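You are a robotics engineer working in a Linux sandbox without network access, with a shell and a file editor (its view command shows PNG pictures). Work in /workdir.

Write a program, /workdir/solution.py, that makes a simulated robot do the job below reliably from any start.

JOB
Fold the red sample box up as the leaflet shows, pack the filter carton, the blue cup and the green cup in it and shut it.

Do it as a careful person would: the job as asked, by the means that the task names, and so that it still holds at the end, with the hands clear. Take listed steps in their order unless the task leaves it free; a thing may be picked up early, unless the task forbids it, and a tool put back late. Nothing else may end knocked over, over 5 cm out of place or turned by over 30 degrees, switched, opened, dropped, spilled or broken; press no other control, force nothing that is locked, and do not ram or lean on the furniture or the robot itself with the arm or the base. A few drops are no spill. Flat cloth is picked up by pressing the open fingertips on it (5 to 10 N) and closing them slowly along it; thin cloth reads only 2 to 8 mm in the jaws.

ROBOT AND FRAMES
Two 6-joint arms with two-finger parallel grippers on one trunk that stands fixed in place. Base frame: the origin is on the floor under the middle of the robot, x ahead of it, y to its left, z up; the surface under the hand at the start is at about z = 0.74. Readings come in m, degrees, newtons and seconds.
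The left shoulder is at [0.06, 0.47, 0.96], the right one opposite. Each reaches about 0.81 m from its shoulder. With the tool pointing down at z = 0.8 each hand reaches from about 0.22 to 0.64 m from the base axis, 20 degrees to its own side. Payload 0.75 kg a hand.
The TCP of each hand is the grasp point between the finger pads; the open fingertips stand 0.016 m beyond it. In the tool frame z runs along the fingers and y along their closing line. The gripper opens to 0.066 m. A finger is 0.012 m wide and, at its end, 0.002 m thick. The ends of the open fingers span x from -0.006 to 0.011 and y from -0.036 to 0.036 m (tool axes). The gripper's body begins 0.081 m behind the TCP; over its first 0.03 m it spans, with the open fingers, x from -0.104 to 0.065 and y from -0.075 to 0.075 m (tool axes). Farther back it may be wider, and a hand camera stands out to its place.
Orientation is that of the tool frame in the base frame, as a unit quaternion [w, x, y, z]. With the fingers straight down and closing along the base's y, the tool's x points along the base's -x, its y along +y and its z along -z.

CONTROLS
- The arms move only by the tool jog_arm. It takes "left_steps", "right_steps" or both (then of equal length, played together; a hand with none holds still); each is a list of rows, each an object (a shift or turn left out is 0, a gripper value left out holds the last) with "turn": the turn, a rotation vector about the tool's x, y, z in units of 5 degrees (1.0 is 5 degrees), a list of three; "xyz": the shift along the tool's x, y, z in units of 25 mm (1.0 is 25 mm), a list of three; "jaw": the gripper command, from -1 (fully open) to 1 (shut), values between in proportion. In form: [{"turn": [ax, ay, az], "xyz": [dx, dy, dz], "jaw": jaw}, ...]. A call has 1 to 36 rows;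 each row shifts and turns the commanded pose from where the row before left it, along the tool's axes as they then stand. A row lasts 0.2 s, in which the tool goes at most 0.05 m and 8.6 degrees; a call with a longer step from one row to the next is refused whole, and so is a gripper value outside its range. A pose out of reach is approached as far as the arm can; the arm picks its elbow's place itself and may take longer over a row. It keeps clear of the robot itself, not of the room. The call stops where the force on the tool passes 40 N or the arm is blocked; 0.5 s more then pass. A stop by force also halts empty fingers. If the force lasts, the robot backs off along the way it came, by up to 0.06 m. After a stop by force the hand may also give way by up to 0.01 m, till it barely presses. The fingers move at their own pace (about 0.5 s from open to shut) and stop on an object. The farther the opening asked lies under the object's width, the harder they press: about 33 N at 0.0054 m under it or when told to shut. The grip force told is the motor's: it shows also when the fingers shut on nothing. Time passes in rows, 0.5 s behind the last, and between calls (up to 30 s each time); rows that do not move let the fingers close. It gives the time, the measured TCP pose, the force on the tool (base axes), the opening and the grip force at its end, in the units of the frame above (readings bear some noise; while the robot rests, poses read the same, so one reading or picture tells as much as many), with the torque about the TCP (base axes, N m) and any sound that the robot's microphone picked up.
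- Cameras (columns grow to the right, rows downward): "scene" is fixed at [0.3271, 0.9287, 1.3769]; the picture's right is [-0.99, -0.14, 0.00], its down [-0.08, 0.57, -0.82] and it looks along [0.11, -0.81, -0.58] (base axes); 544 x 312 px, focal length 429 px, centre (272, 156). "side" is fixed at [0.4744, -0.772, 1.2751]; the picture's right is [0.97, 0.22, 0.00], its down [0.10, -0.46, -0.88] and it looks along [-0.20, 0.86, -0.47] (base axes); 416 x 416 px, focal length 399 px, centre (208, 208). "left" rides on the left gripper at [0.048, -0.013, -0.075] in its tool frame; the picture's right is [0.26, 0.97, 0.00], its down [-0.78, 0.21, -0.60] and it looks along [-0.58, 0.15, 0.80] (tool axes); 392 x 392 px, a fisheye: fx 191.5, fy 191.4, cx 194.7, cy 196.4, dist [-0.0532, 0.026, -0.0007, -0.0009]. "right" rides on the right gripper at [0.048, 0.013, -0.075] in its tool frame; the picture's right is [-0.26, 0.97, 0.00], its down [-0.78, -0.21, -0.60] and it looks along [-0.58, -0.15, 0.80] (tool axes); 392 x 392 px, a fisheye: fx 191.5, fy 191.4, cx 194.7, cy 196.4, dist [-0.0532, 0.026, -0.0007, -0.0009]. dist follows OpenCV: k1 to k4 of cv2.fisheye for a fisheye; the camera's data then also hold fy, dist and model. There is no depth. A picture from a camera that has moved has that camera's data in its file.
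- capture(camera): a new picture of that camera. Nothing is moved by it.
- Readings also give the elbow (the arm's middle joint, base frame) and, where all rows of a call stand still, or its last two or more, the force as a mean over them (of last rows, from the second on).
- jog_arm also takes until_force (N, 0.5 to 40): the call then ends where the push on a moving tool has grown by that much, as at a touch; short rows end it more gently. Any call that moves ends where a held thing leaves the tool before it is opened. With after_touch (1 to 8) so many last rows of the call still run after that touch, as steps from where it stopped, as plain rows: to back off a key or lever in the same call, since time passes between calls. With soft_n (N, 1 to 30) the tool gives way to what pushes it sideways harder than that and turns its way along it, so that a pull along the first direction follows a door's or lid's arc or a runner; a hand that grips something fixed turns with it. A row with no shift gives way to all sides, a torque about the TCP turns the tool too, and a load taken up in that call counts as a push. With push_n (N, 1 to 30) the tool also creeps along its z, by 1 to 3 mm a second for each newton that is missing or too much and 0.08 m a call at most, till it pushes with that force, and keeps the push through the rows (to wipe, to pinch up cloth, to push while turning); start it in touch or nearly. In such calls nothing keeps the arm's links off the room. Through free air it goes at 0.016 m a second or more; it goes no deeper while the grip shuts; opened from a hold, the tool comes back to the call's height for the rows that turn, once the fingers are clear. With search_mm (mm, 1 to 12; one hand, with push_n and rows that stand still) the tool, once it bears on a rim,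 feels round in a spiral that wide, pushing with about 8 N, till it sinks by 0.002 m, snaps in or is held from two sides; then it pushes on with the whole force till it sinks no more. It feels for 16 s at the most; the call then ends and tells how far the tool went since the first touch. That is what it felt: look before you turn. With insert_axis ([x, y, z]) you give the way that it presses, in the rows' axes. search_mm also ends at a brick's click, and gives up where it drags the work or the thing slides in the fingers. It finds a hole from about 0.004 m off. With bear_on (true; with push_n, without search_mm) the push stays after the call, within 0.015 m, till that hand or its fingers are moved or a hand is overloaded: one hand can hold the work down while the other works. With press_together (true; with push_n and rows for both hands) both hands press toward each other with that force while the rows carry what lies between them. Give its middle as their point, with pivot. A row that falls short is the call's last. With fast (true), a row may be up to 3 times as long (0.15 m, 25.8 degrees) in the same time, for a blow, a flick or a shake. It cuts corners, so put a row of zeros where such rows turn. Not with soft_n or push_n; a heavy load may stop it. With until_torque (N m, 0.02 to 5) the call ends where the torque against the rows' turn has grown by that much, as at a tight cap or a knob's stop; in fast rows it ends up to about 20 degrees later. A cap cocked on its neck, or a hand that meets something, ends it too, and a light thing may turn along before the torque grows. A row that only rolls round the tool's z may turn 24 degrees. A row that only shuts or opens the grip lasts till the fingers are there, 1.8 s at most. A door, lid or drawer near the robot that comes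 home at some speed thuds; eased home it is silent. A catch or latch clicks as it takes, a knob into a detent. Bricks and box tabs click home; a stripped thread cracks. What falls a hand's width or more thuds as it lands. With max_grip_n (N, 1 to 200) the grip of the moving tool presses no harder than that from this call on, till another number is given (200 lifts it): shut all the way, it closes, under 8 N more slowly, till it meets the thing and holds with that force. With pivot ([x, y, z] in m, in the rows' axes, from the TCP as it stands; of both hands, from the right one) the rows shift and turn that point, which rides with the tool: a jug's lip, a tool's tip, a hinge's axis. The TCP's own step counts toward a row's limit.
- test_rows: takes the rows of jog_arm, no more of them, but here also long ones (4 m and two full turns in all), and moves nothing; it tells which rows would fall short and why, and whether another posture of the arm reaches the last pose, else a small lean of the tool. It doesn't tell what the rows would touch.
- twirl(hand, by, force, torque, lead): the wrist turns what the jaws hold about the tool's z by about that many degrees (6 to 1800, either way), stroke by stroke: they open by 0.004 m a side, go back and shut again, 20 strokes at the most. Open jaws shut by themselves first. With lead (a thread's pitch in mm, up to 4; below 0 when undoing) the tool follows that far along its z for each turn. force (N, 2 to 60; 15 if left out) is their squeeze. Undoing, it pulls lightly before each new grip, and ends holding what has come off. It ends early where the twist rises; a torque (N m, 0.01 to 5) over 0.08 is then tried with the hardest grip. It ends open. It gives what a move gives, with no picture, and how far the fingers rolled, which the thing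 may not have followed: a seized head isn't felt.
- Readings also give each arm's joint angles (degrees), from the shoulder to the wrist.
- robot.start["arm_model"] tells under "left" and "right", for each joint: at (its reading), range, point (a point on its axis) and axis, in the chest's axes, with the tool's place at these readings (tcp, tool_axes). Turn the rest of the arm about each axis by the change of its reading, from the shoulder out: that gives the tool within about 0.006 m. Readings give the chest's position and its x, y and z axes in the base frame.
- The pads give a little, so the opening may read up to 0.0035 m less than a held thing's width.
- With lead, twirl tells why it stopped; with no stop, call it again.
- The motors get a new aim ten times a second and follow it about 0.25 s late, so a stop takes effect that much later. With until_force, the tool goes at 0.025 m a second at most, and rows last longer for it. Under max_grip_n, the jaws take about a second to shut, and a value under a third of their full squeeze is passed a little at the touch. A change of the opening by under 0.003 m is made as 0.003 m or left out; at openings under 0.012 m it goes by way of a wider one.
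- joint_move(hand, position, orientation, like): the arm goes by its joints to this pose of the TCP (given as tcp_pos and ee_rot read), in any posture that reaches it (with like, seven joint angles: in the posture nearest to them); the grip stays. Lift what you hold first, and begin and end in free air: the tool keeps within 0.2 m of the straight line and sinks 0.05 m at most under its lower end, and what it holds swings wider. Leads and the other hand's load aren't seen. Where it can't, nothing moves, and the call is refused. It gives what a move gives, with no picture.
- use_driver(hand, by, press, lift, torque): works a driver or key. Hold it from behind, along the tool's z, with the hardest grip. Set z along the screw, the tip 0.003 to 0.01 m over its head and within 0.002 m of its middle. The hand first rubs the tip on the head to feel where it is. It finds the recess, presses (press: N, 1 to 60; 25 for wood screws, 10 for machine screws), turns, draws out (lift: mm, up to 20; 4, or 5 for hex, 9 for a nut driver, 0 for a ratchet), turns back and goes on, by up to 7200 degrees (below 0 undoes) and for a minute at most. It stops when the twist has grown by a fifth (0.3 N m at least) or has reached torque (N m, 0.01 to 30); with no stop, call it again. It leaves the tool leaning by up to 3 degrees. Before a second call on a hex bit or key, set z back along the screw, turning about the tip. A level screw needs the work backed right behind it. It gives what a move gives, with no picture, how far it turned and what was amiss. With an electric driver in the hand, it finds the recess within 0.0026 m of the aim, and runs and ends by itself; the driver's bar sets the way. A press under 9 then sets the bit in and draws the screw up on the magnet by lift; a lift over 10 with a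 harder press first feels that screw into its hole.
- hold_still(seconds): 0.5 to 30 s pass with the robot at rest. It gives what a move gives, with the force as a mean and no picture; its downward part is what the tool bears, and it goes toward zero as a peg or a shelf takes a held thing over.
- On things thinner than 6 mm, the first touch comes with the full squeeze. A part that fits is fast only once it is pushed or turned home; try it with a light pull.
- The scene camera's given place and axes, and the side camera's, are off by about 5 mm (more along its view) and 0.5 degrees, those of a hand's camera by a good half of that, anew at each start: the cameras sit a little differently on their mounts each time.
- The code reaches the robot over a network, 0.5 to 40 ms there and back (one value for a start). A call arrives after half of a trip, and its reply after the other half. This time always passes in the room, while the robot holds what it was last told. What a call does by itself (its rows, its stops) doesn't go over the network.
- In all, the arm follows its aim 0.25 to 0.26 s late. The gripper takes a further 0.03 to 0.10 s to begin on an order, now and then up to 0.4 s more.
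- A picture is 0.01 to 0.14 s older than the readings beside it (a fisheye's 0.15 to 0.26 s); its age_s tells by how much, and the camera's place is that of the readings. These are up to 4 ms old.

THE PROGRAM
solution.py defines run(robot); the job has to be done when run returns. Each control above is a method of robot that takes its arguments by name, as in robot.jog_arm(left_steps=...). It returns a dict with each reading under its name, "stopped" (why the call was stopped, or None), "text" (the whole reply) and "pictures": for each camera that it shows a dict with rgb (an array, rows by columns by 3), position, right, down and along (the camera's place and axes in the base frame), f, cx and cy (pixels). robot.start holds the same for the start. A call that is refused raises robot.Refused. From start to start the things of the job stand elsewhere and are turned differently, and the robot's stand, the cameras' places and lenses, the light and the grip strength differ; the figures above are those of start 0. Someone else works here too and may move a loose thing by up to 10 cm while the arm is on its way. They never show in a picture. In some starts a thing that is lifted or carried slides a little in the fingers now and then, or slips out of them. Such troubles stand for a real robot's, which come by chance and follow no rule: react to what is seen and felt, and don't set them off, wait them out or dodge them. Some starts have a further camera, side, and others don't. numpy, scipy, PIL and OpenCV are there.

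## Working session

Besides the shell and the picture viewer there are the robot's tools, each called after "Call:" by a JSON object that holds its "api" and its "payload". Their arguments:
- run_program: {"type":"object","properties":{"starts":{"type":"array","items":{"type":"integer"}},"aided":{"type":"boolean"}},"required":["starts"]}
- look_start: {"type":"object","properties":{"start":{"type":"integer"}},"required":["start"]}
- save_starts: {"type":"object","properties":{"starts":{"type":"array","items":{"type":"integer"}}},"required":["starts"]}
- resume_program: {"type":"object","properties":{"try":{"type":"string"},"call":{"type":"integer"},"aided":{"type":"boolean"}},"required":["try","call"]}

Start 0 reads:
time_s: 0.0
left_tcp_pos: [0.4178, 0.2192, 0.9775]
left_ee_rot: [-0.007, 0.001, 1.0, 0.005]
left_force: [-0.2, 0.4, -0.6]
left_moment: [-0.06, -0.03, 0.03]
left_gripper_width: 0.066
left_gripper_force: 0.0
left_joint angles: [35.0, 17.1, 0.0, 82.9, 0.0, 81.0, 34.8]
left_elbow: [0.179, 0.387, 1.2289]
right_tcp_pos: [0.2695, -0.1034, 1.0659]
right_ee_rot: [-0.004, -0.003, 1.0, -0.006]
right_force: [-0.2, -0.2, 0.2]
right_moment: [-0.01, -0.02, -0.03]
right_gripper_width: 0.066
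right_gripper_force: 0.0
right_joint angles: [60.3, 13.2, 0.0, 71.6, 0.0, 96.0, 59.9]
right_elbow: [0.1231, -0.3599, 1.2381]
chest position: [-0.0001, -0.0001, 0.96]
chest axes: [[1.0, 0.0, 0.0], [0.0, 1.0, 0.0], [0.0, 0.0, 1.0]]
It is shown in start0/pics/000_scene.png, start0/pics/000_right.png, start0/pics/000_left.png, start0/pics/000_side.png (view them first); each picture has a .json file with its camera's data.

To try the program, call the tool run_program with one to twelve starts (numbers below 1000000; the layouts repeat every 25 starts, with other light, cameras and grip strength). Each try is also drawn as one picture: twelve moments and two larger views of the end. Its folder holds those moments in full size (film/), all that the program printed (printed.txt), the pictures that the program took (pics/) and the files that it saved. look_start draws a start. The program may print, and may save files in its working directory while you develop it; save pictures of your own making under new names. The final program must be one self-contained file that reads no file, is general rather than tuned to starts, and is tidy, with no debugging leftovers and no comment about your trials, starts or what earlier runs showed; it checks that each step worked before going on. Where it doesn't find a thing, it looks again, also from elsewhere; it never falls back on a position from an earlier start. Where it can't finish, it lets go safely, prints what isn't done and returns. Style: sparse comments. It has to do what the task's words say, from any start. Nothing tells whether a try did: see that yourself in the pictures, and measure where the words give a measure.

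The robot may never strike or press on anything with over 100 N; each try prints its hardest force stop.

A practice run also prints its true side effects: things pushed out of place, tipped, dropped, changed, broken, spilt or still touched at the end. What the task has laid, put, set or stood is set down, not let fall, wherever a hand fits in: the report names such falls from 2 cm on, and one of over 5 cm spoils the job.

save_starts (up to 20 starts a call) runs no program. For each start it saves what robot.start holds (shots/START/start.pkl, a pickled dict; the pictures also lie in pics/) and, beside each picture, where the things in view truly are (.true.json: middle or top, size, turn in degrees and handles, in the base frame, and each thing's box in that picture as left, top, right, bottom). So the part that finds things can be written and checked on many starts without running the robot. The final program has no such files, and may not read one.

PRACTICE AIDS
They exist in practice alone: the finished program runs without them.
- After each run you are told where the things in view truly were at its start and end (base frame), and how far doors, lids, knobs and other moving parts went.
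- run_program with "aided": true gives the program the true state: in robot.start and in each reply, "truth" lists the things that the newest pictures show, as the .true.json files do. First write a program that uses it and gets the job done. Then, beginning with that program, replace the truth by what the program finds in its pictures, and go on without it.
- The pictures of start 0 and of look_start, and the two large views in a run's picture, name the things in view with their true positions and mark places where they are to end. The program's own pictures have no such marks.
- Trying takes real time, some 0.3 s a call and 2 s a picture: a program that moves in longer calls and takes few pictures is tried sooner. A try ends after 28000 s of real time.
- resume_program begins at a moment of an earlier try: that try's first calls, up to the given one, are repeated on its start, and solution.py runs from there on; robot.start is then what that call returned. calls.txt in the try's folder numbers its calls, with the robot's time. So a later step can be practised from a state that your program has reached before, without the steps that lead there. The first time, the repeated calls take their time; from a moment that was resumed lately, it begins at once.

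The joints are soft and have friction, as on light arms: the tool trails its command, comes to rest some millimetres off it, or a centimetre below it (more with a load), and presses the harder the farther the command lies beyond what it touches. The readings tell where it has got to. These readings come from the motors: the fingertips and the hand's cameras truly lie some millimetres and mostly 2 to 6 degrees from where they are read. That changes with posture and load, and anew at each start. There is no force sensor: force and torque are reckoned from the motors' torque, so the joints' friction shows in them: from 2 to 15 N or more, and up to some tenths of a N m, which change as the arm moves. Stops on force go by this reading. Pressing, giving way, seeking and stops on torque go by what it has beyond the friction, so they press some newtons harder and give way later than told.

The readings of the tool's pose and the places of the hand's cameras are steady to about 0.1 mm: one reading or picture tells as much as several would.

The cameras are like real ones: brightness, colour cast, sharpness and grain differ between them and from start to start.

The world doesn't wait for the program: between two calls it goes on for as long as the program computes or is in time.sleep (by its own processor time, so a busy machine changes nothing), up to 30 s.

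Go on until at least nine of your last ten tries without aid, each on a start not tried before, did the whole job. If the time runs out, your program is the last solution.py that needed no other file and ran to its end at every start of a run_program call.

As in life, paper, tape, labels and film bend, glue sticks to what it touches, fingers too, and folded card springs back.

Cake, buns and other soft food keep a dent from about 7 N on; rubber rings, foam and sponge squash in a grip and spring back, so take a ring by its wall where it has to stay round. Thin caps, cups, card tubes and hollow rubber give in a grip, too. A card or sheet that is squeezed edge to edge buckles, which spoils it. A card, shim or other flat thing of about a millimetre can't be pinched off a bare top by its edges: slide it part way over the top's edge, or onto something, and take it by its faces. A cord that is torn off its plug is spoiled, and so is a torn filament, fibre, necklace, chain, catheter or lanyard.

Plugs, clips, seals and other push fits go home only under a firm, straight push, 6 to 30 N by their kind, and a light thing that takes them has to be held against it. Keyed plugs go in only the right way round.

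```bash
cd /workdir; ls -laR . | head -50; nproc; free -g; python3 -c "import cv2, numpy, scipy; print(cv2.__version__, numpy.__version__, scipy.__version__)"; python3 --version
```

```text
.:
total 16
drwxr-xr-x  4 agent agent 4096 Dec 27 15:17 .
drwxr-xr-x 22 root  root  4096 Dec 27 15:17 ..
drwxr-xr-x  2 agent agent 4096 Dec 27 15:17 pics
drwxr-xr-x  3 agent agent 4096 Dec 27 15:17 start0

./pics:
total 8
drwxr-xr-x 2 agent agent 4096 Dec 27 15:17 .
drwxr-xr-x 4 agent agent 4096 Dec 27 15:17 ..

./start0:
total 12
drwxr-xr-x 3 agent agent 4096 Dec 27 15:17 .
drwxr-xr-x 4 agent agent 4096 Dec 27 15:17 ..
drwxr-xr-x 2 agent agent 4096 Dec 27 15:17 pics

./start0/pics:
total 1024
drwxr-xr-x 2 agent agent   4096 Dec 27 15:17 .
drwxr-xr-x 3 agent agent   4096 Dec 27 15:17 ..
-rw-r--r-- 1 agent agent    274 Jan  1  1970 000_left.json
-rw-r--r-- 1 agent agent 230227 Jan  1  1970 000_left.png
-rw-r--r-- 1 agent agent    274 Jan  1  1970 000_right.json
-rw-r--r-- 1 agent agent 214442 Jan  1  1970 000_right.png
-rw-r--r-- 1 agent agent    196 Jan  1  1970 000_scene.json
-rw-r--r-- 1 agent agent 290787 Jan  1  1970 000_scene.png
-rw-r--r-- 1 agent agent    196 Jan  1  1970 000_side.json
-rw-r--r-- 1 agent agent 281944 Jan  1  1970 000_side.png
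2
               total        used        free      shared  buff/cache   available
Mem:               3           0           3           0           0           3
Swap:              0           0           0
4.12.0 2.3.5 1.16.1
Python 3.13.15
```

View /workdir/start0/pics/000_scene.png

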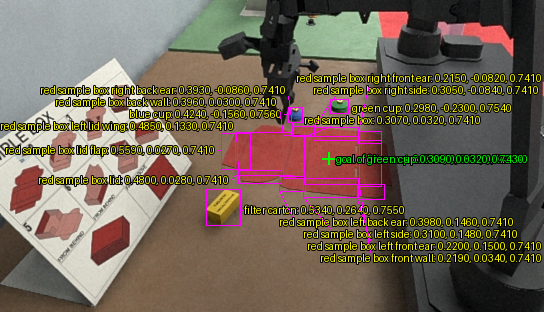

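View /workdir/start0/pics/000_right.png

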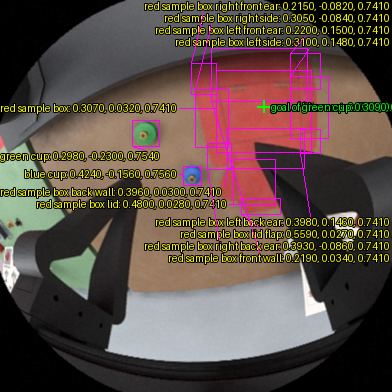

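View /workdir/start0/pics/000_left.png

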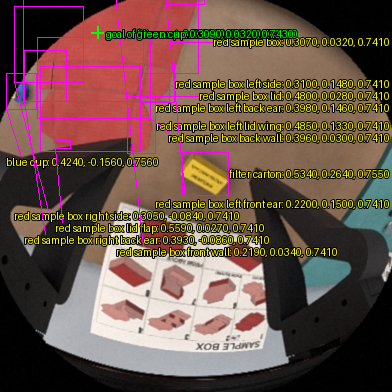

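View /workdir/start0/pics/000_side.png

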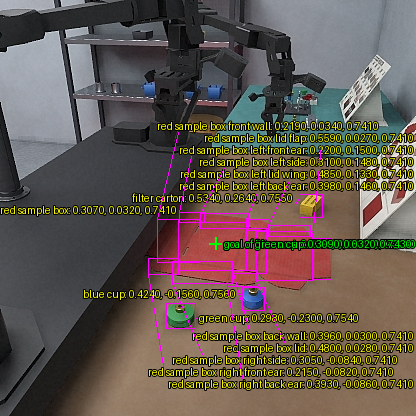

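Call:
{"api": "save_starts", "payload": {"starts": [0,1,2,3,4,5,6,7,8,9,10,11,12,13,14,15,16,17,18,19]}}

```text
shots/0: start.pkl, pics/000_scene.true.json, pics/000_right.true.json, pics/000_left.true.json, pics/000_side.true.json
shots/1: start.pkl, pics/000_scene.true.json, pics/000_right.true.json, pics/000_left.true.json, pics/000_side.true.json
shots/2: start.pkl, pics/000_scene.true.json, pics/000_right.true.json, pics/000_left.true.json, pics/000_side.true.json
shots/3: start.pkl, pics/000_scene.true.json, pics/000_right.true.json, pics/000_left.true.json, pics/000_side.true.json
shots/4: start.pkl, pics/000_scene.true.json, pics/000_right.true.json, pics/000_left.true.json, pics/000_side.true.json
shots/5: start.pkl, pics/000_scene.true.json, pics/000_right.true.json, pics/000_left.true.json, pics/000_side.true.json
shots/6: start.pkl, pics/000_scene.true.json, pics/000_right.true.json, pics/000_left.true.json, pics/000_side.true.json
shots/7: start.pkl, pics/000_scene.true.json, pics/000_right.true.json, pics/000_left.true.json, pics/000_side.true.json
shots/8: start.pkl, pics/000_scene.true.json, pics/000_right.true.json, pics/000_left.true.json, pics/000_side.true.json
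shots/9: start.pkl, pics/000_scene.true.json, pics/000_right.true.json, pics/000_left.true.json, pics/000_side.true.json
shots/10: start.pkl, pics/000_scene.true.json, pics/000_right.true.json, pics/000_left.true.json, pics/000_side.true.json
shots/11: start.pkl, pics/000_scene.true.json, pics/000_right.true.json, pics/000_left.true.json, pics/000_side.true.json
shots/12: start.pkl, pics/000_scene.true.json, pics/000_right.true.json, pics/000_left.true.json, pics/000_side.true.json
shots/13: start.pkl, pics/000_scene.true.json, pics/000_right.true.json, pics/000_left.true.json, pics/000_side.true.json
shots/14: start.pkl, pics/000_scene.true.json, pics/000_right.true.json, pics/000_left.true.json, pics/000_side.true.json
shots/15: start.pkl, pics/000_scene.true.json, pics/000_right.true.json, pics/000_left.true.json, pics/000_side.true.json
shots/16: start.pkl, pics/000_scene.true.json, pics/000_right.true.json, pics/000_left.true.json, pics/000_side.true.json
shots/17: start.pkl, pics/000_scene.true.json, pics/000_right.true.json, pics/000_left.true.json, pics/000_side.true.json
shots/18: start.pkl, pics/000_scene.true.json, pics/000_right.true.json, pics/000_left.true.json, pics/000_side.true.json
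shots/19: start.pkl, pics/000_scene.true.json, pics/000_right.true.json, pics/000_left.true.json, pics/000_side.true.json
```

```bash
cd /workdir; cat start0/pics/*.json; ls -R shots | head -40
```

```text
{"position": [0.3707, 0.2055, 1.0529], "right": [-0.2538, 0.9672, 0.0129], "down": [0.7847, 0.198, 0.5875], "along": [0.5657, 0.1592, -0.8092], "f": 191.5, "cx": 194.7, "cy": 196.4, "fy": 191.4, "dist": [-0.0532, 0.026, -0.0007, -0.0009], "model": "fisheye", "age_s": 0.244}{"position": [0.2214, -0.0891, 1.1408], "right": [0.2506, 0.968, -0.0143], "down": [0.781, -0.1935, 0.5938], "along": [0.5721, -0.16, -0.8044], "f": 191.5, "cx": 194.7, "cy": 196.4, "fy": 191.4, "dist": [-0.0532, 0.026, -0.0007, -0.0009], "model": "fisheye", "age_s": 0.204}{"position": [0.3271, 0.9287, 1.3769], "right": [-0.9901, -0.14, 0.0], "down": [-0.0809, 0.5721, -0.8162], "along": [0.1143, -0.8081, -0.5778], "f": 428.6, "cx": 272.0, "cy": 156.0, "age_s": 0.09}{"position": [0.4744, -0.772, 1.2751], "right": [0.9749, 0.2228, 0.0], "down": [0.1042, -0.4558, -0.884], "along": [-0.1969, 0.8617, -0.4676], "f": 399.3, "cx": 208.0, "cy": 208.0, "age_s": 0.093}shots:
0
1
10
11
12
13
14
15
16
17
18
19
2
3
4
5
6
7
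8
9

shots/0:
pics
start.pkl

shots/0/pics:
000_left.json
000_left.png
000_left.true.json
000_right.json
000_right.png
000_right.true.json
000_scene.json
000_scene.png
000_scene.true.json
000_side.json
000_side.png
000_side.true.json
```

```bash
cd /workdir; python3 -c "
import json,pickle,pprint
for t in json.load(open('shots/0/pics/000_scene.true.json')) if isinstance(json.load(open('shots/0/pics/000_scene.true.json')),list) else json.load(open('shots/0/pics/000_scene.true.json')).items(): print(t)
s=pickle.load(open('shots/0/start.pkl','rb'))
for k,v in s.items():
    if k!='pictures': print(k,':',v)
"
mkdir -p v; python3 -c "
import cv2
for c in ['scene','side','left','right']:
    im=cv2.imread(f'shots/0/pics/000_{c}.png'); cv2.imwrite(f'v/s0_{c}.png',cv2.resize(im,None,fx=3,fy=3,interpolation=cv2.INTER_CUBIC))
"
```

```text
('time_s', 0.0)
('things', [{'name': 'red sample box', 'centre': [0.307, 0.032, 0.741], 'size': [0.183, 0.128, 0.003], 'yaw': -91.0, 'tilt': 0, 'foot_top_z': [0.74, 0.743], 'box': [304, 136, 359, 184]}, {'name': 'filter carton', 'centre': [0.534, 0.264, 0.755], 'size': [0.075, 0.036, 0.03], 'yaw': 71.0, 'tilt': 0, 'foot_top_z': [0.74, 0.77], 'box': [206, 189, 240, 225]}, {'name': 'red sample box inside', 'top': [0.309, 0.032, 0.743], 'size': [0.156, 0.091], 'yaw': -91.0}, {'name': 'blue cup', 'centre': [0.424, -0.156, 0.756], 'size': [0.042, 0.042, 0.032], 'yaw': 70.0, 'tilt': 0, 'foot_top_z': [0.74, 0.772], 'box': [288, 107, 302, 122]}, {'name': 'green cup', 'centre': [0.298, -0.23, 0.754], 'size': [0.052, 0.052, 0.029], 'yaw': -121.0, 'tilt': 0, 'foot_top_z': [0.74, 0.769], 'box': [330, 99, 348, 113]}, {'name': 'red sample box left back ear', 'centre': [0.398, 0.146, 0.741], 'handles': [[0.419, 0.136, 0.741]], 'moves': 'turns', 'axis': [-0.02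, -1.0, 0.0], 'pivot': [0.371, 0.147, 0.741], 'now': 0.0, 'shut_open': [90.0, 0.0], 'box': [279, 176, 305, 191]}, {'name': 'red sample box left lid wing', 'centre': [0.485, 0.133, 0.741], 'handles': [[0.497, 0.148, 0.741]], 'moves': 'turns', 'axis': [1.0, -0.02, 0.0], 'pivot': [0.482, 0.115, 0.741], 'now': 0.0, 'shut_open': [90.0, 0.0], 'box': [238, 170, 281, 183]}, {'name': 'red sample box left side', 'centre': [0.31, 0.148, 0.741], 'moves': 'turns', 'axis': [1.0, -0.02, 0.0], 'pivot': [0.309, 0.123, 0.741], 'now': 0.0, 'shut_open': [90.0, 0.0], 'box': [303, 178, 358, 197]}, {'name': 'red sample box back wall', 'centre': [0.396, 0.03, 0.741], 'moves': 'turns', 'axis': [-0.02, -1.0, 0.0], 'pivot': [0.371, 0.031, 0.741], 'now': -0.0, 'shut_open': [90.0, 0.0], 'box': [283, 135, 311, 178]}, {'name': 'red sample box lid', 'centre': [0.48, 0.028, 0.741], 'moves': 'turns', 'axis': [-0.02, -1.0, 0.0], 'pivot': [0.42, 0.03, 0.741], 'now': -0.0, 'shut_open': [90.0, 0.0], 'box': [235, 132, 293, 175]}, {'name': 'red sample box left front ear', 'centre': [0.22, 0.15, 0.741], 'handles': [[0.197, 0.141, 0.741]], 'moves': 'turns', 'axis': [0.02, 1.0, 0.0], 'pivot': [0.249, 0.15, 0.741], 'now': -0.0, 'shut_open': [90.0, 0.0], 'box': [357, 184, 384, 199]}, {'name': 'red sample box right side', 'centre': [0.305, -0.084, 0.741], 'moves': 'turns', 'axis': [-1.0, 0.02, 0.0], 'pivot': [0.305, -0.059, 0.741], 'now': 0.0, 'shut_open': [90.0, 0.0], 'box': [313, 127, 358, 140]}, {'name': 'red sample box right front ear', 'centre': [0.215, -0.082, 0.741], 'handles': [[0.192, -0.077, 0.741]], 'moves': 'turns', 'axis': [0.02, 1.0, 0.0], 'pivot': [0.244, -0.083, 0.741], 'now': -0.0, 'shut_open': [90.0, 0.0], 'box': [358, 131, 381, 143]}, {'name': 'red sample box lid flap', 'centre': [0.559, 0.027, 0.741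], 'handles': [[0.571, 0.026, 0.741]], 'moves': 'turns', 'axis': [-0.02, -1.0, 0.0], 'pivot': [0.538, 0.027, 0.741], 'now': 0.0, 'shut_open': [90.0, 0.0], 'box': [221, 133, 250, 169]}, {'name': 'red sample box right back ear', 'centre': [0.393, -0.086, 0.741], 'handles': [[0.414, -0.082, 0.741]], 'moves': 'turns', 'axis': [-0.02, -1.0, 0.0], 'pivot': [0.366, -0.086, 0.741], 'now': 0.0, 'shut_open': [90.0, 0.0], 'box': [292, 126, 314, 136]}, {'name': 'red sample box front wall', 'centre': [0.219, 0.034, 0.741], 'moves': 'turns', 'axis': [0.02, 1.0, 0.0], 'pivot': [0.243, 0.033, 0.741], 'now': -0.0, 'shut_open': [90.0, 0.0], 'box': [359, 140, 381, 186]}])
stopped : None
text : time_s: 0.0
left_tcp_pos: [0.4178, 0.2192, 0.9775]
left_ee_rot: [-0.007, 0.001, 1.0, 0.005]
left_force: [-0.2, 0.4, -0.6]
left_moment: [-0.06, -0.03, 0.03]
left_gripper_width: 0.066
left_gripper_force: 0.0
left_joint angles: [35.0, 17.1, 0.0, 82.9, 0.0, 81.0, 34.8]
left_elbow: [0.179, 0.387, 1.2289]
right_tcp_pos: [0.2695, -0.1034, 1.0659]
right_ee_rot: [-0.004, -0.003, 1.0, -0.006]
right_force: [-0.2, -0.2, 0.2]
right_moment: [-0.01, -0.02, -0.03]
right_gripper_width: 0.066
right_gripper_force: 0.0
right_joint angles: [60.3, 13.2, 0.0, 71.6, 0.0, 96.0, 59.9]
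right_elbow: [0.1231, -0.3599, 1.2381]
chest position: [-0.0001, -0.0001, 0.96]
chest axes: [[1.0, 0.0, 0.0], [0.0, 1.0, 0.0], [0.0, 0.0, 1.0]]
time_s : 0.0
left_tcp_pos : [0.4178, 0.2192, 0.9775]
left_ee_rot : [-0.007, 0.001, 1.0, 0.005]
left_force : [-0.2, 0.4, -0.6]
left_moment : [-0.06, -0.03, 0.03]
left_gripper_width : 0.066
left_gripper_force : 0.0
left_joint angles : [35.0, 17.1, 0.0, 82.9, 0.0, 81.0, 34.8]
left_elbow : [0.179, 0.387, 1.2289]
right_tcp_pos : [0.2695, -0.1034, 1.0659]
right_ee_rot : [-0.004, -0.003, 1.0, -0.006]
right_force : [-0.2, -0.2, 0.2]
right_moment : [-0.01, -0.02, -0.03]
right_gripper_width : 0.066
right_gripper_force : 0.0
right_joint angles : [60.3, 13.2, 0.0, 71.6, 0.0, 96.0, 59.9]
right_elbow : [0.1231, -0.3599, 1.2381]
chest position : [-0.0001, -0.0001, 0.96]
chest axes : [[1.0, 0.0, 0.0], [0.0, 1.0, 0.0], [0.0, 0.0, 1.0]]
arm_model : {'left': {'at': [35.01, 17.1, 0.0, 82.89, 0.03, 81.03, 34.81], 'range': [[-175.0, 175.0], [-104.0, 70.0], [0.0, 0.0], [2.0, 178.0], [-175.0, 175.0], [-105.0, 126.0], [-175.0, 175.0]], 'point': [[0.06, 0.47, -0.048], [0.06, 0.47, 0.0], [0.06, 0.47, 0.0], [0.1789, 0.3867, 0.2692], [0.3402, 0.2737, 0.2345], [0.4209, 0.2172, 0.2172], [0.4193, 0.2183, 0.1124]], 'axis': [[0.0, 0.0, -1.0], [0.5737, 0.8191, 0.0], [0.0, 0.0, 0.0], [0.5737, 0.8191, 0.0], [-0.8066, 0.565, 0.1735], [0.5736, 0.8191, -0.0006], [0.015, -0.0098, 0.9998]], 'slides': [False, False, False, False, False, False, False], 'tcp': [0.4179, 0.2192, 0.0175], 'tool_axes': [[-0.9999, 0.0025, 0.0142], [0.0026, 0.9999, 0.0098], [-0.0142, 0.0098, -0.9999]]}, 'right': {'at': [60.26, 13.19, 0.0, 71.63, 0.0, 96.04, 59.93], 'range': [[-175.0, 175.0], [-104.0, 70.0], [0.0, 0.0], [2.0, 178.0], [-175.0, 175.0], [-105.0, 126.0], [-175.0, 175.0]], 'point': [[0.06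, -0.47, -0.0481], [0.06, -0.47, 0.0], [0.06, -0.47, 0.0], [0.1227, -0.3602, 0.2785], [0.2215, -0.1872, 0.2965], [0.2709, -0.1008, 0.3056], [0.2701, -0.1021, 0.2008]], 'axis': [[0.0, 0.0, 1.0], [-0.8683, 0.496, 0.0], [0.0, 0.0, 0.0], [-0.8683, 0.496, 0.0], [0.494, 0.8648, 0.0902], [-0.8683, 0.496, 0.0], [-0.0075, -0.0131, -0.9999]], 'slides': [False, False, False, False, False, False, False], 'tcp': [0.2695, -0.1034, 0.1058], 'tool_axes': [[-1.0, -0.005, 0.0068], [-0.0051, 0.9999, -0.0131], [-0.0067, -0.0131, -0.9999]]}}
```

View /workdir/v/s0_scene.png

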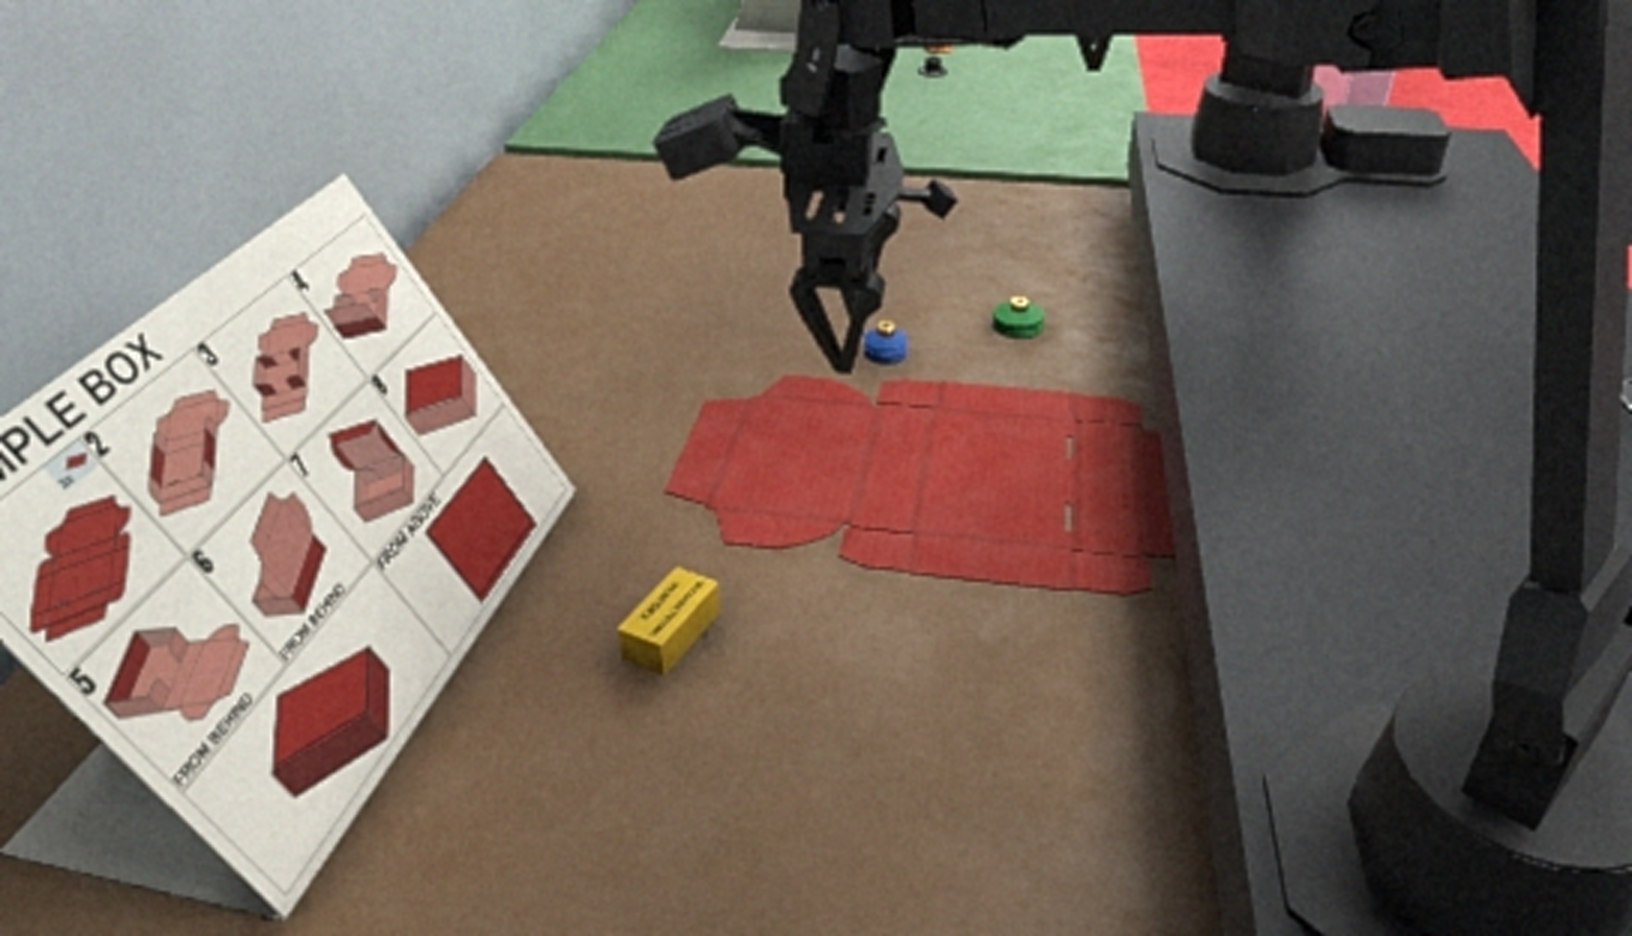

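View /workdir/v/s0_left.png

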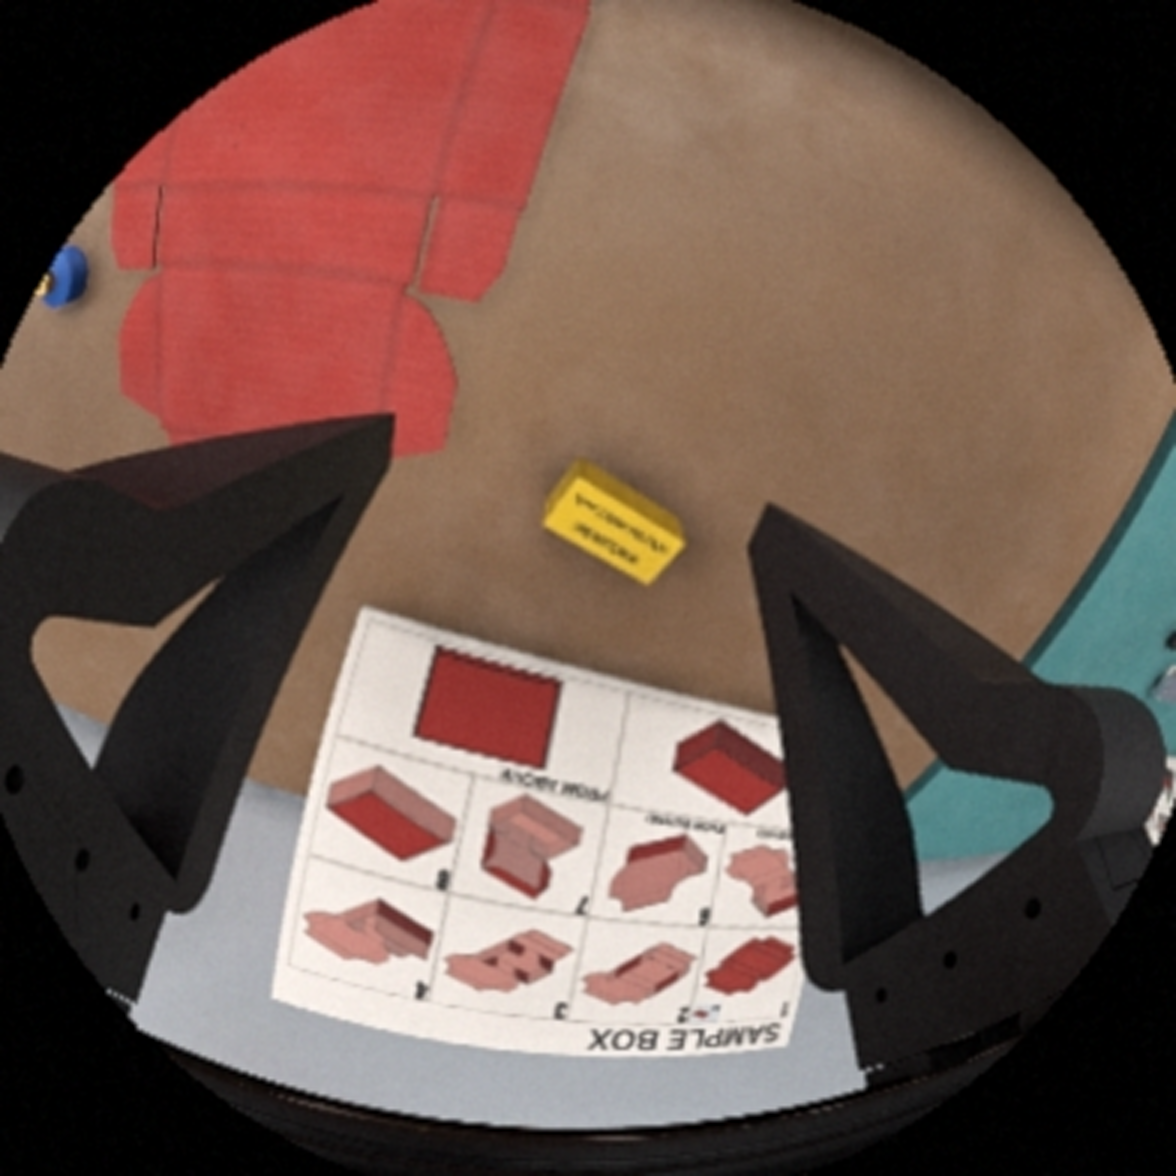

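View /workdir/v/s0_side.png

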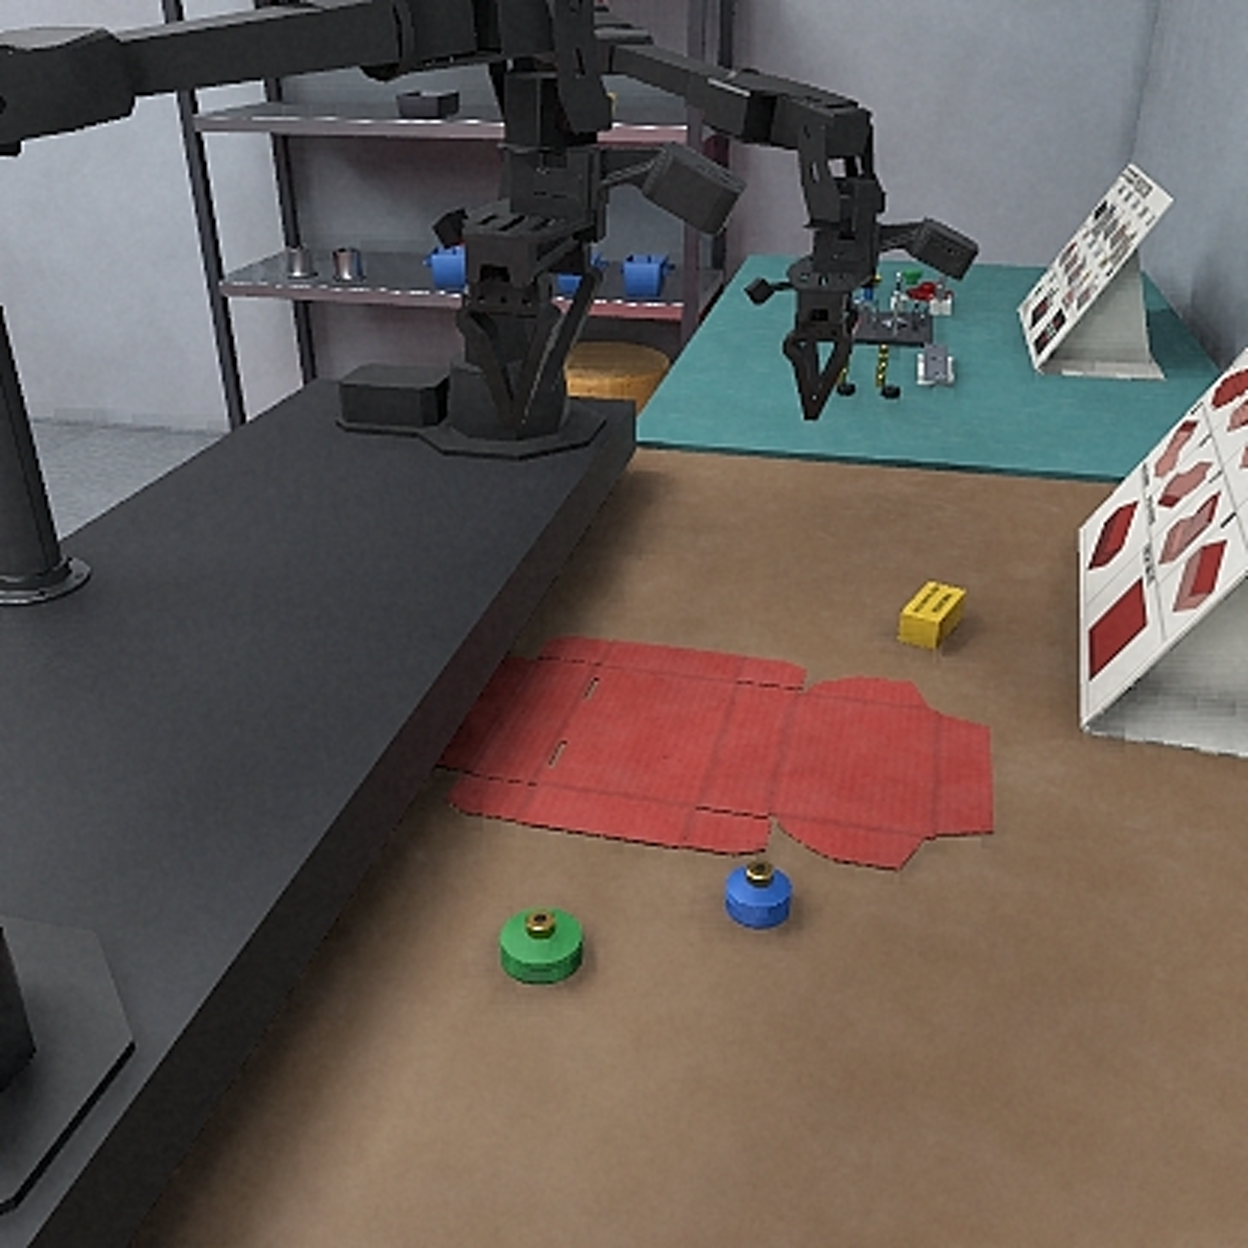

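```bash
cd /workdir; python3 -c "
import json,pickle,glob
import numpy as np
for i in range(20):
    T={}
    for c in ['scene','side','left','right']:
        try:
            for t in json.load(open(f'shots/{i}/pics/000_{c}.true.json'))['things']: T[t['name']]=t
        except FileNotFoundError: pass
    s=pickle.load(open(f'shots/{i}/start.pkl','rb'))
    b=T['red sample box']
    print(i,'box',b['centre'],b['size'],b['yaw'],'|',[(k[:4],T[k]['centre'][:2],T[k]['size'],T[k]['yaw']) for k in ['filter carton','blue cup','green cup'] if k in T], [k for k in T if not k.startswith('red sample') and k not in ['filter carton','blue cup','green cup']])
    if i==0: N=set(T)
    if set(T)-N: print('   extra',set(T)-N); N|=set(T)
print(N)
"
python3 -c "
import cv2,numpy as np
ims=[cv2.imread(f'/workdir/shots/{i}/pics/000_scene.png') for i in range(12)]
ims=[cv2.resize(i,(544,312)) for i in ims]
cv2.imwrite('/workdir/v/scenes.png',np.vstack([np.hstack(ims[r*3:r*3+3]) for r in range(4)]))
"
```

```text
0 box [0.307, 0.032, 0.741] [0.183, 0.128, 0.003] -91.0 | [('filt', [0.534, 0.264], [0.075, 0.036, 0.03], 71.0), ('blue', [0.424, -0.156], [0.042, 0.042, 0.032], 70.0), ('gree', [0.298, -0.23], [0.052, 0.052, 0.029], -121.0)] []
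1 box [0.368, -0.151, 0.741] [0.183, 0.128, 0.003] -58.0 | [('filt', [0.369, 0.102], [0.075, 0.036, 0.03], -177.0), ('blue', [0.602, -0.297], [0.042, 0.042, 0.032], -9.0), ('gree', [0.466, -0.361], [0.052, 0.052, 0.029], -52.0)] []
   extra {'red sample box inner wall', 'red sample box wall top'}
2 box [0.388, -0.023, 0.741] [0.183, 0.128, 0.003] -85.0 | [('filt', [0.5, 0.246], [0.075, 0.036, 0.03], 0.0), ('blue', [0.348, -0.228], [0.042, 0.042, 0.032], -110.0), ('gree', [0.498, -0.216], [0.052, 0.052, 0.029], 70.0)] []
   extra {'red sample box right lid wing'}
3 box [0.283, -0.197, 0.741] [0.183, 0.128, 0.003] -82.0 | [('filt', [0.348, 0.09], [0.075, 0.036, 0.03], 166.0), ('blue', [0.477, -0.387], [0.042, 0.042, 0.032], -154.0), ('gree', [0.372, -0.392], [0.052, 0.052, 0.029], -140.0)] []
4 box [0.345, -0.085, 0.741] [0.183, 0.128, 0.003] -77.0 | [('filt', [0.541, 0.202], [0.075, 0.036, 0.03], -64.0), ('blue', [0.375, -0.293], [0.042, 0.042, 0.032], 169.0), ('gree', [0.551, -0.228], [0.052, 0.052, 0.029], 117.0)] []
5 box [0.314, -0.082, 0.741] [0.183, 0.128, 0.003] -93.0 | [('filt', [0.392, 0.245], [0.075, 0.036, 0.03], -46.0), ('blue', [0.278, -0.294], [0.042, 0.042, 0.032], 40.0), ('gree', [0.506, -0.28], [0.052, 0.052, 0.029], 159.0)] []
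6 box [0.328, -0.009, 0.741] [0.183, 0.128, 0.003] -84.0 | [('filt', [0.422, 0.2], [0.075, 0.036, 0.03], 144.0), ('blue', [0.359, -0.197], [0.042, 0.042, 0.032], 110.0), ('gree', [0.5, -0.237], [0.052, 0.052, 0.029], 164.0)] []
7 box [0.358, -0.106, 0.741] [0.183, 0.128, 0.003] -98.0 | [('filt', [0.352, 0.176], [0.075, 0.036, 0.03], -148.0), ('blue', [0.311, -0.347], [0.042, 0.042, 0.032], -165.0), ('gree', [0.459, -0.377], [0.052, 0.052, 0.029], 50.0)] []
8 box [0.328, -0.089, 0.741] [0.183, 0.128, 0.003] -95.0 | [('filt', [0.333, 0.151], [0.075, 0.036, 0.03], -65.0), ('blue', [0.324, -0.28], [0.042, 0.042, 0.032], 107.0), ('gree', [0.378, -0.363], [0.052, 0.052, 0.029], -174.0)] []
9 box [0.351, -0.117, 0.741] [0.183, 0.128, 0.003] -85.0 | [('filt', [0.356, 0.235], [0.075, 0.036, 0.03], 58.0), ('blue', [0.556, -0.301], [0.042, 0.042, 0.032], -119.0), ('gree', [0.346, -0.327], [0.052, 0.052, 0.029], -68.0)] []
10 box [0.333, -0.099, 0.741] [0.183, 0.128, 0.003] -103.0 | [('filt', [0.437, 0.104], [0.075, 0.036, 0.03], -87.0), ('blue', [0.299, -0.312], [0.042, 0.042, 0.032], -31.0), ('gree', [0.478, -0.443], [0.052, 0.052, 0.029], -33.0)] []
11 box [0.35, -0.018, 0.741] [0.183, 0.128, 0.003] -94.0 | [('filt', [0.524, 0.239], [0.075, 0.036, 0.03], -31.0), ('blue', [0.42, -0.37], [0.042, 0.042, 0.032], -25.0), ('gree', [0.538, -0.252], [0.052, 0.052, 0.029], 62.0)] []
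12 box [0.273, -0.142, 0.741] [0.183, 0.128, 0.003] -73.0 | [('filt', [0.328, 0.147], [0.075, 0.036, 0.03], -89.0), ('blue', [0.498, -0.306], [0.042, 0.042, 0.032], -31.0), ('gree', [0.382, -0.339], [0.052, 0.052, 0.029], 172.0)] []
13 box [0.293, -0.046, 0.741] [0.183, 0.128, 0.003] -93.0 | [('filt', [0.366, 0.231], [0.075, 0.036, 0.03], -150.0), ('blue', [0.408, -0.249], [0.042, 0.042, 0.032], -79.0), ('gree', [0.336, -0.307], [0.052, 0.052, 0.029], 94.0)] []
14 box [0.312, 0.016, 0.741] [0.183, 0.128, 0.003] -60.0 | [('filt', [0.391, 0.333], [0.075, 0.036, 0.03], -8.0), ('blue', [0.534, -0.142], [0.042, 0.042, 0.032], 27.0), ('gree', [0.4, -0.311], [0.052, 0.052, 0.029], 168.0)] []
15 box [0.324, -0.195, 0.741] [0.183, 0.128, 0.003] -88.0 | [('filt', [0.332, 0.134], [0.075, 0.036, 0.03], 5.0), ('blue', [0.357, -0.458], [0.042, 0.042, 0.032], 68.0), ('gree', [0.274, -0.422], [0.052, 0.052, 0.029], -115.0)] []
16 box [0.33, -0.122, 0.741] [0.183, 0.128, 0.003] -81.0 | [('filt', [0.444, 0.082], [0.075, 0.036, 0.03], -11.0), ('blue', [0.31, -0.314], [0.042, 0.042, 0.032], 90.0), ('gree', [0.435, -0.364], [0.052, 0.052, 0.029], 155.0)] []
17 box [0.287, -0.014, 0.741] [0.183, 0.128, 0.003] -127.0 | [('filt', [0.304, 0.258], [0.075, 0.036, 0.03], 11.0), ('blue', [0.313, -0.257], [0.042, 0.042, 0.032], 82.0), ('gree', [0.386, -0.293], [0.052, 0.052, 0.029], -172.0)] []
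18 box [0.366, -0.175, 0.741] [0.183, 0.128, 0.003] -93.0 | [('filt', [0.568, 0.049], [0.075, 0.036, 0.03], 95.0), ('blue', [0.299, -0.4], [0.042, 0.042, 0.032], 51.0), ('gree', [0.56, -0.389], [0.052, 0.052, 0.029], -72.0)] []
19 box [0.318, -0.126, 0.741] [0.183, 0.128, 0.003] -85.0 | [('filt', [0.31, 0.127], [0.075, 0.036, 0.03], 139.0), ('blue', [0.265, -0.326], [0.042, 0.042, 0.032], -129.0), ('gree', [0.383, -0.316], [0.052, 0.052, 0.029], -175.0)] []
{'red sample box right front ear', 'green cup', 'red sample box inside', 'blue cup', 'red sample box back wall', 'red sample box', 'red sample box left side', 'red sample box inner wall', 'red sample box right back ear', 'red sample box right side', 'red sample box left back ear', 'red sample box left front ear', 'red sample box front wall', 'red sample box lid', 'red sample box right lid wing', 'filter carton', 'red sample box lid flap', 'red sample box wall top', 'red sample box left lid wing'}
```

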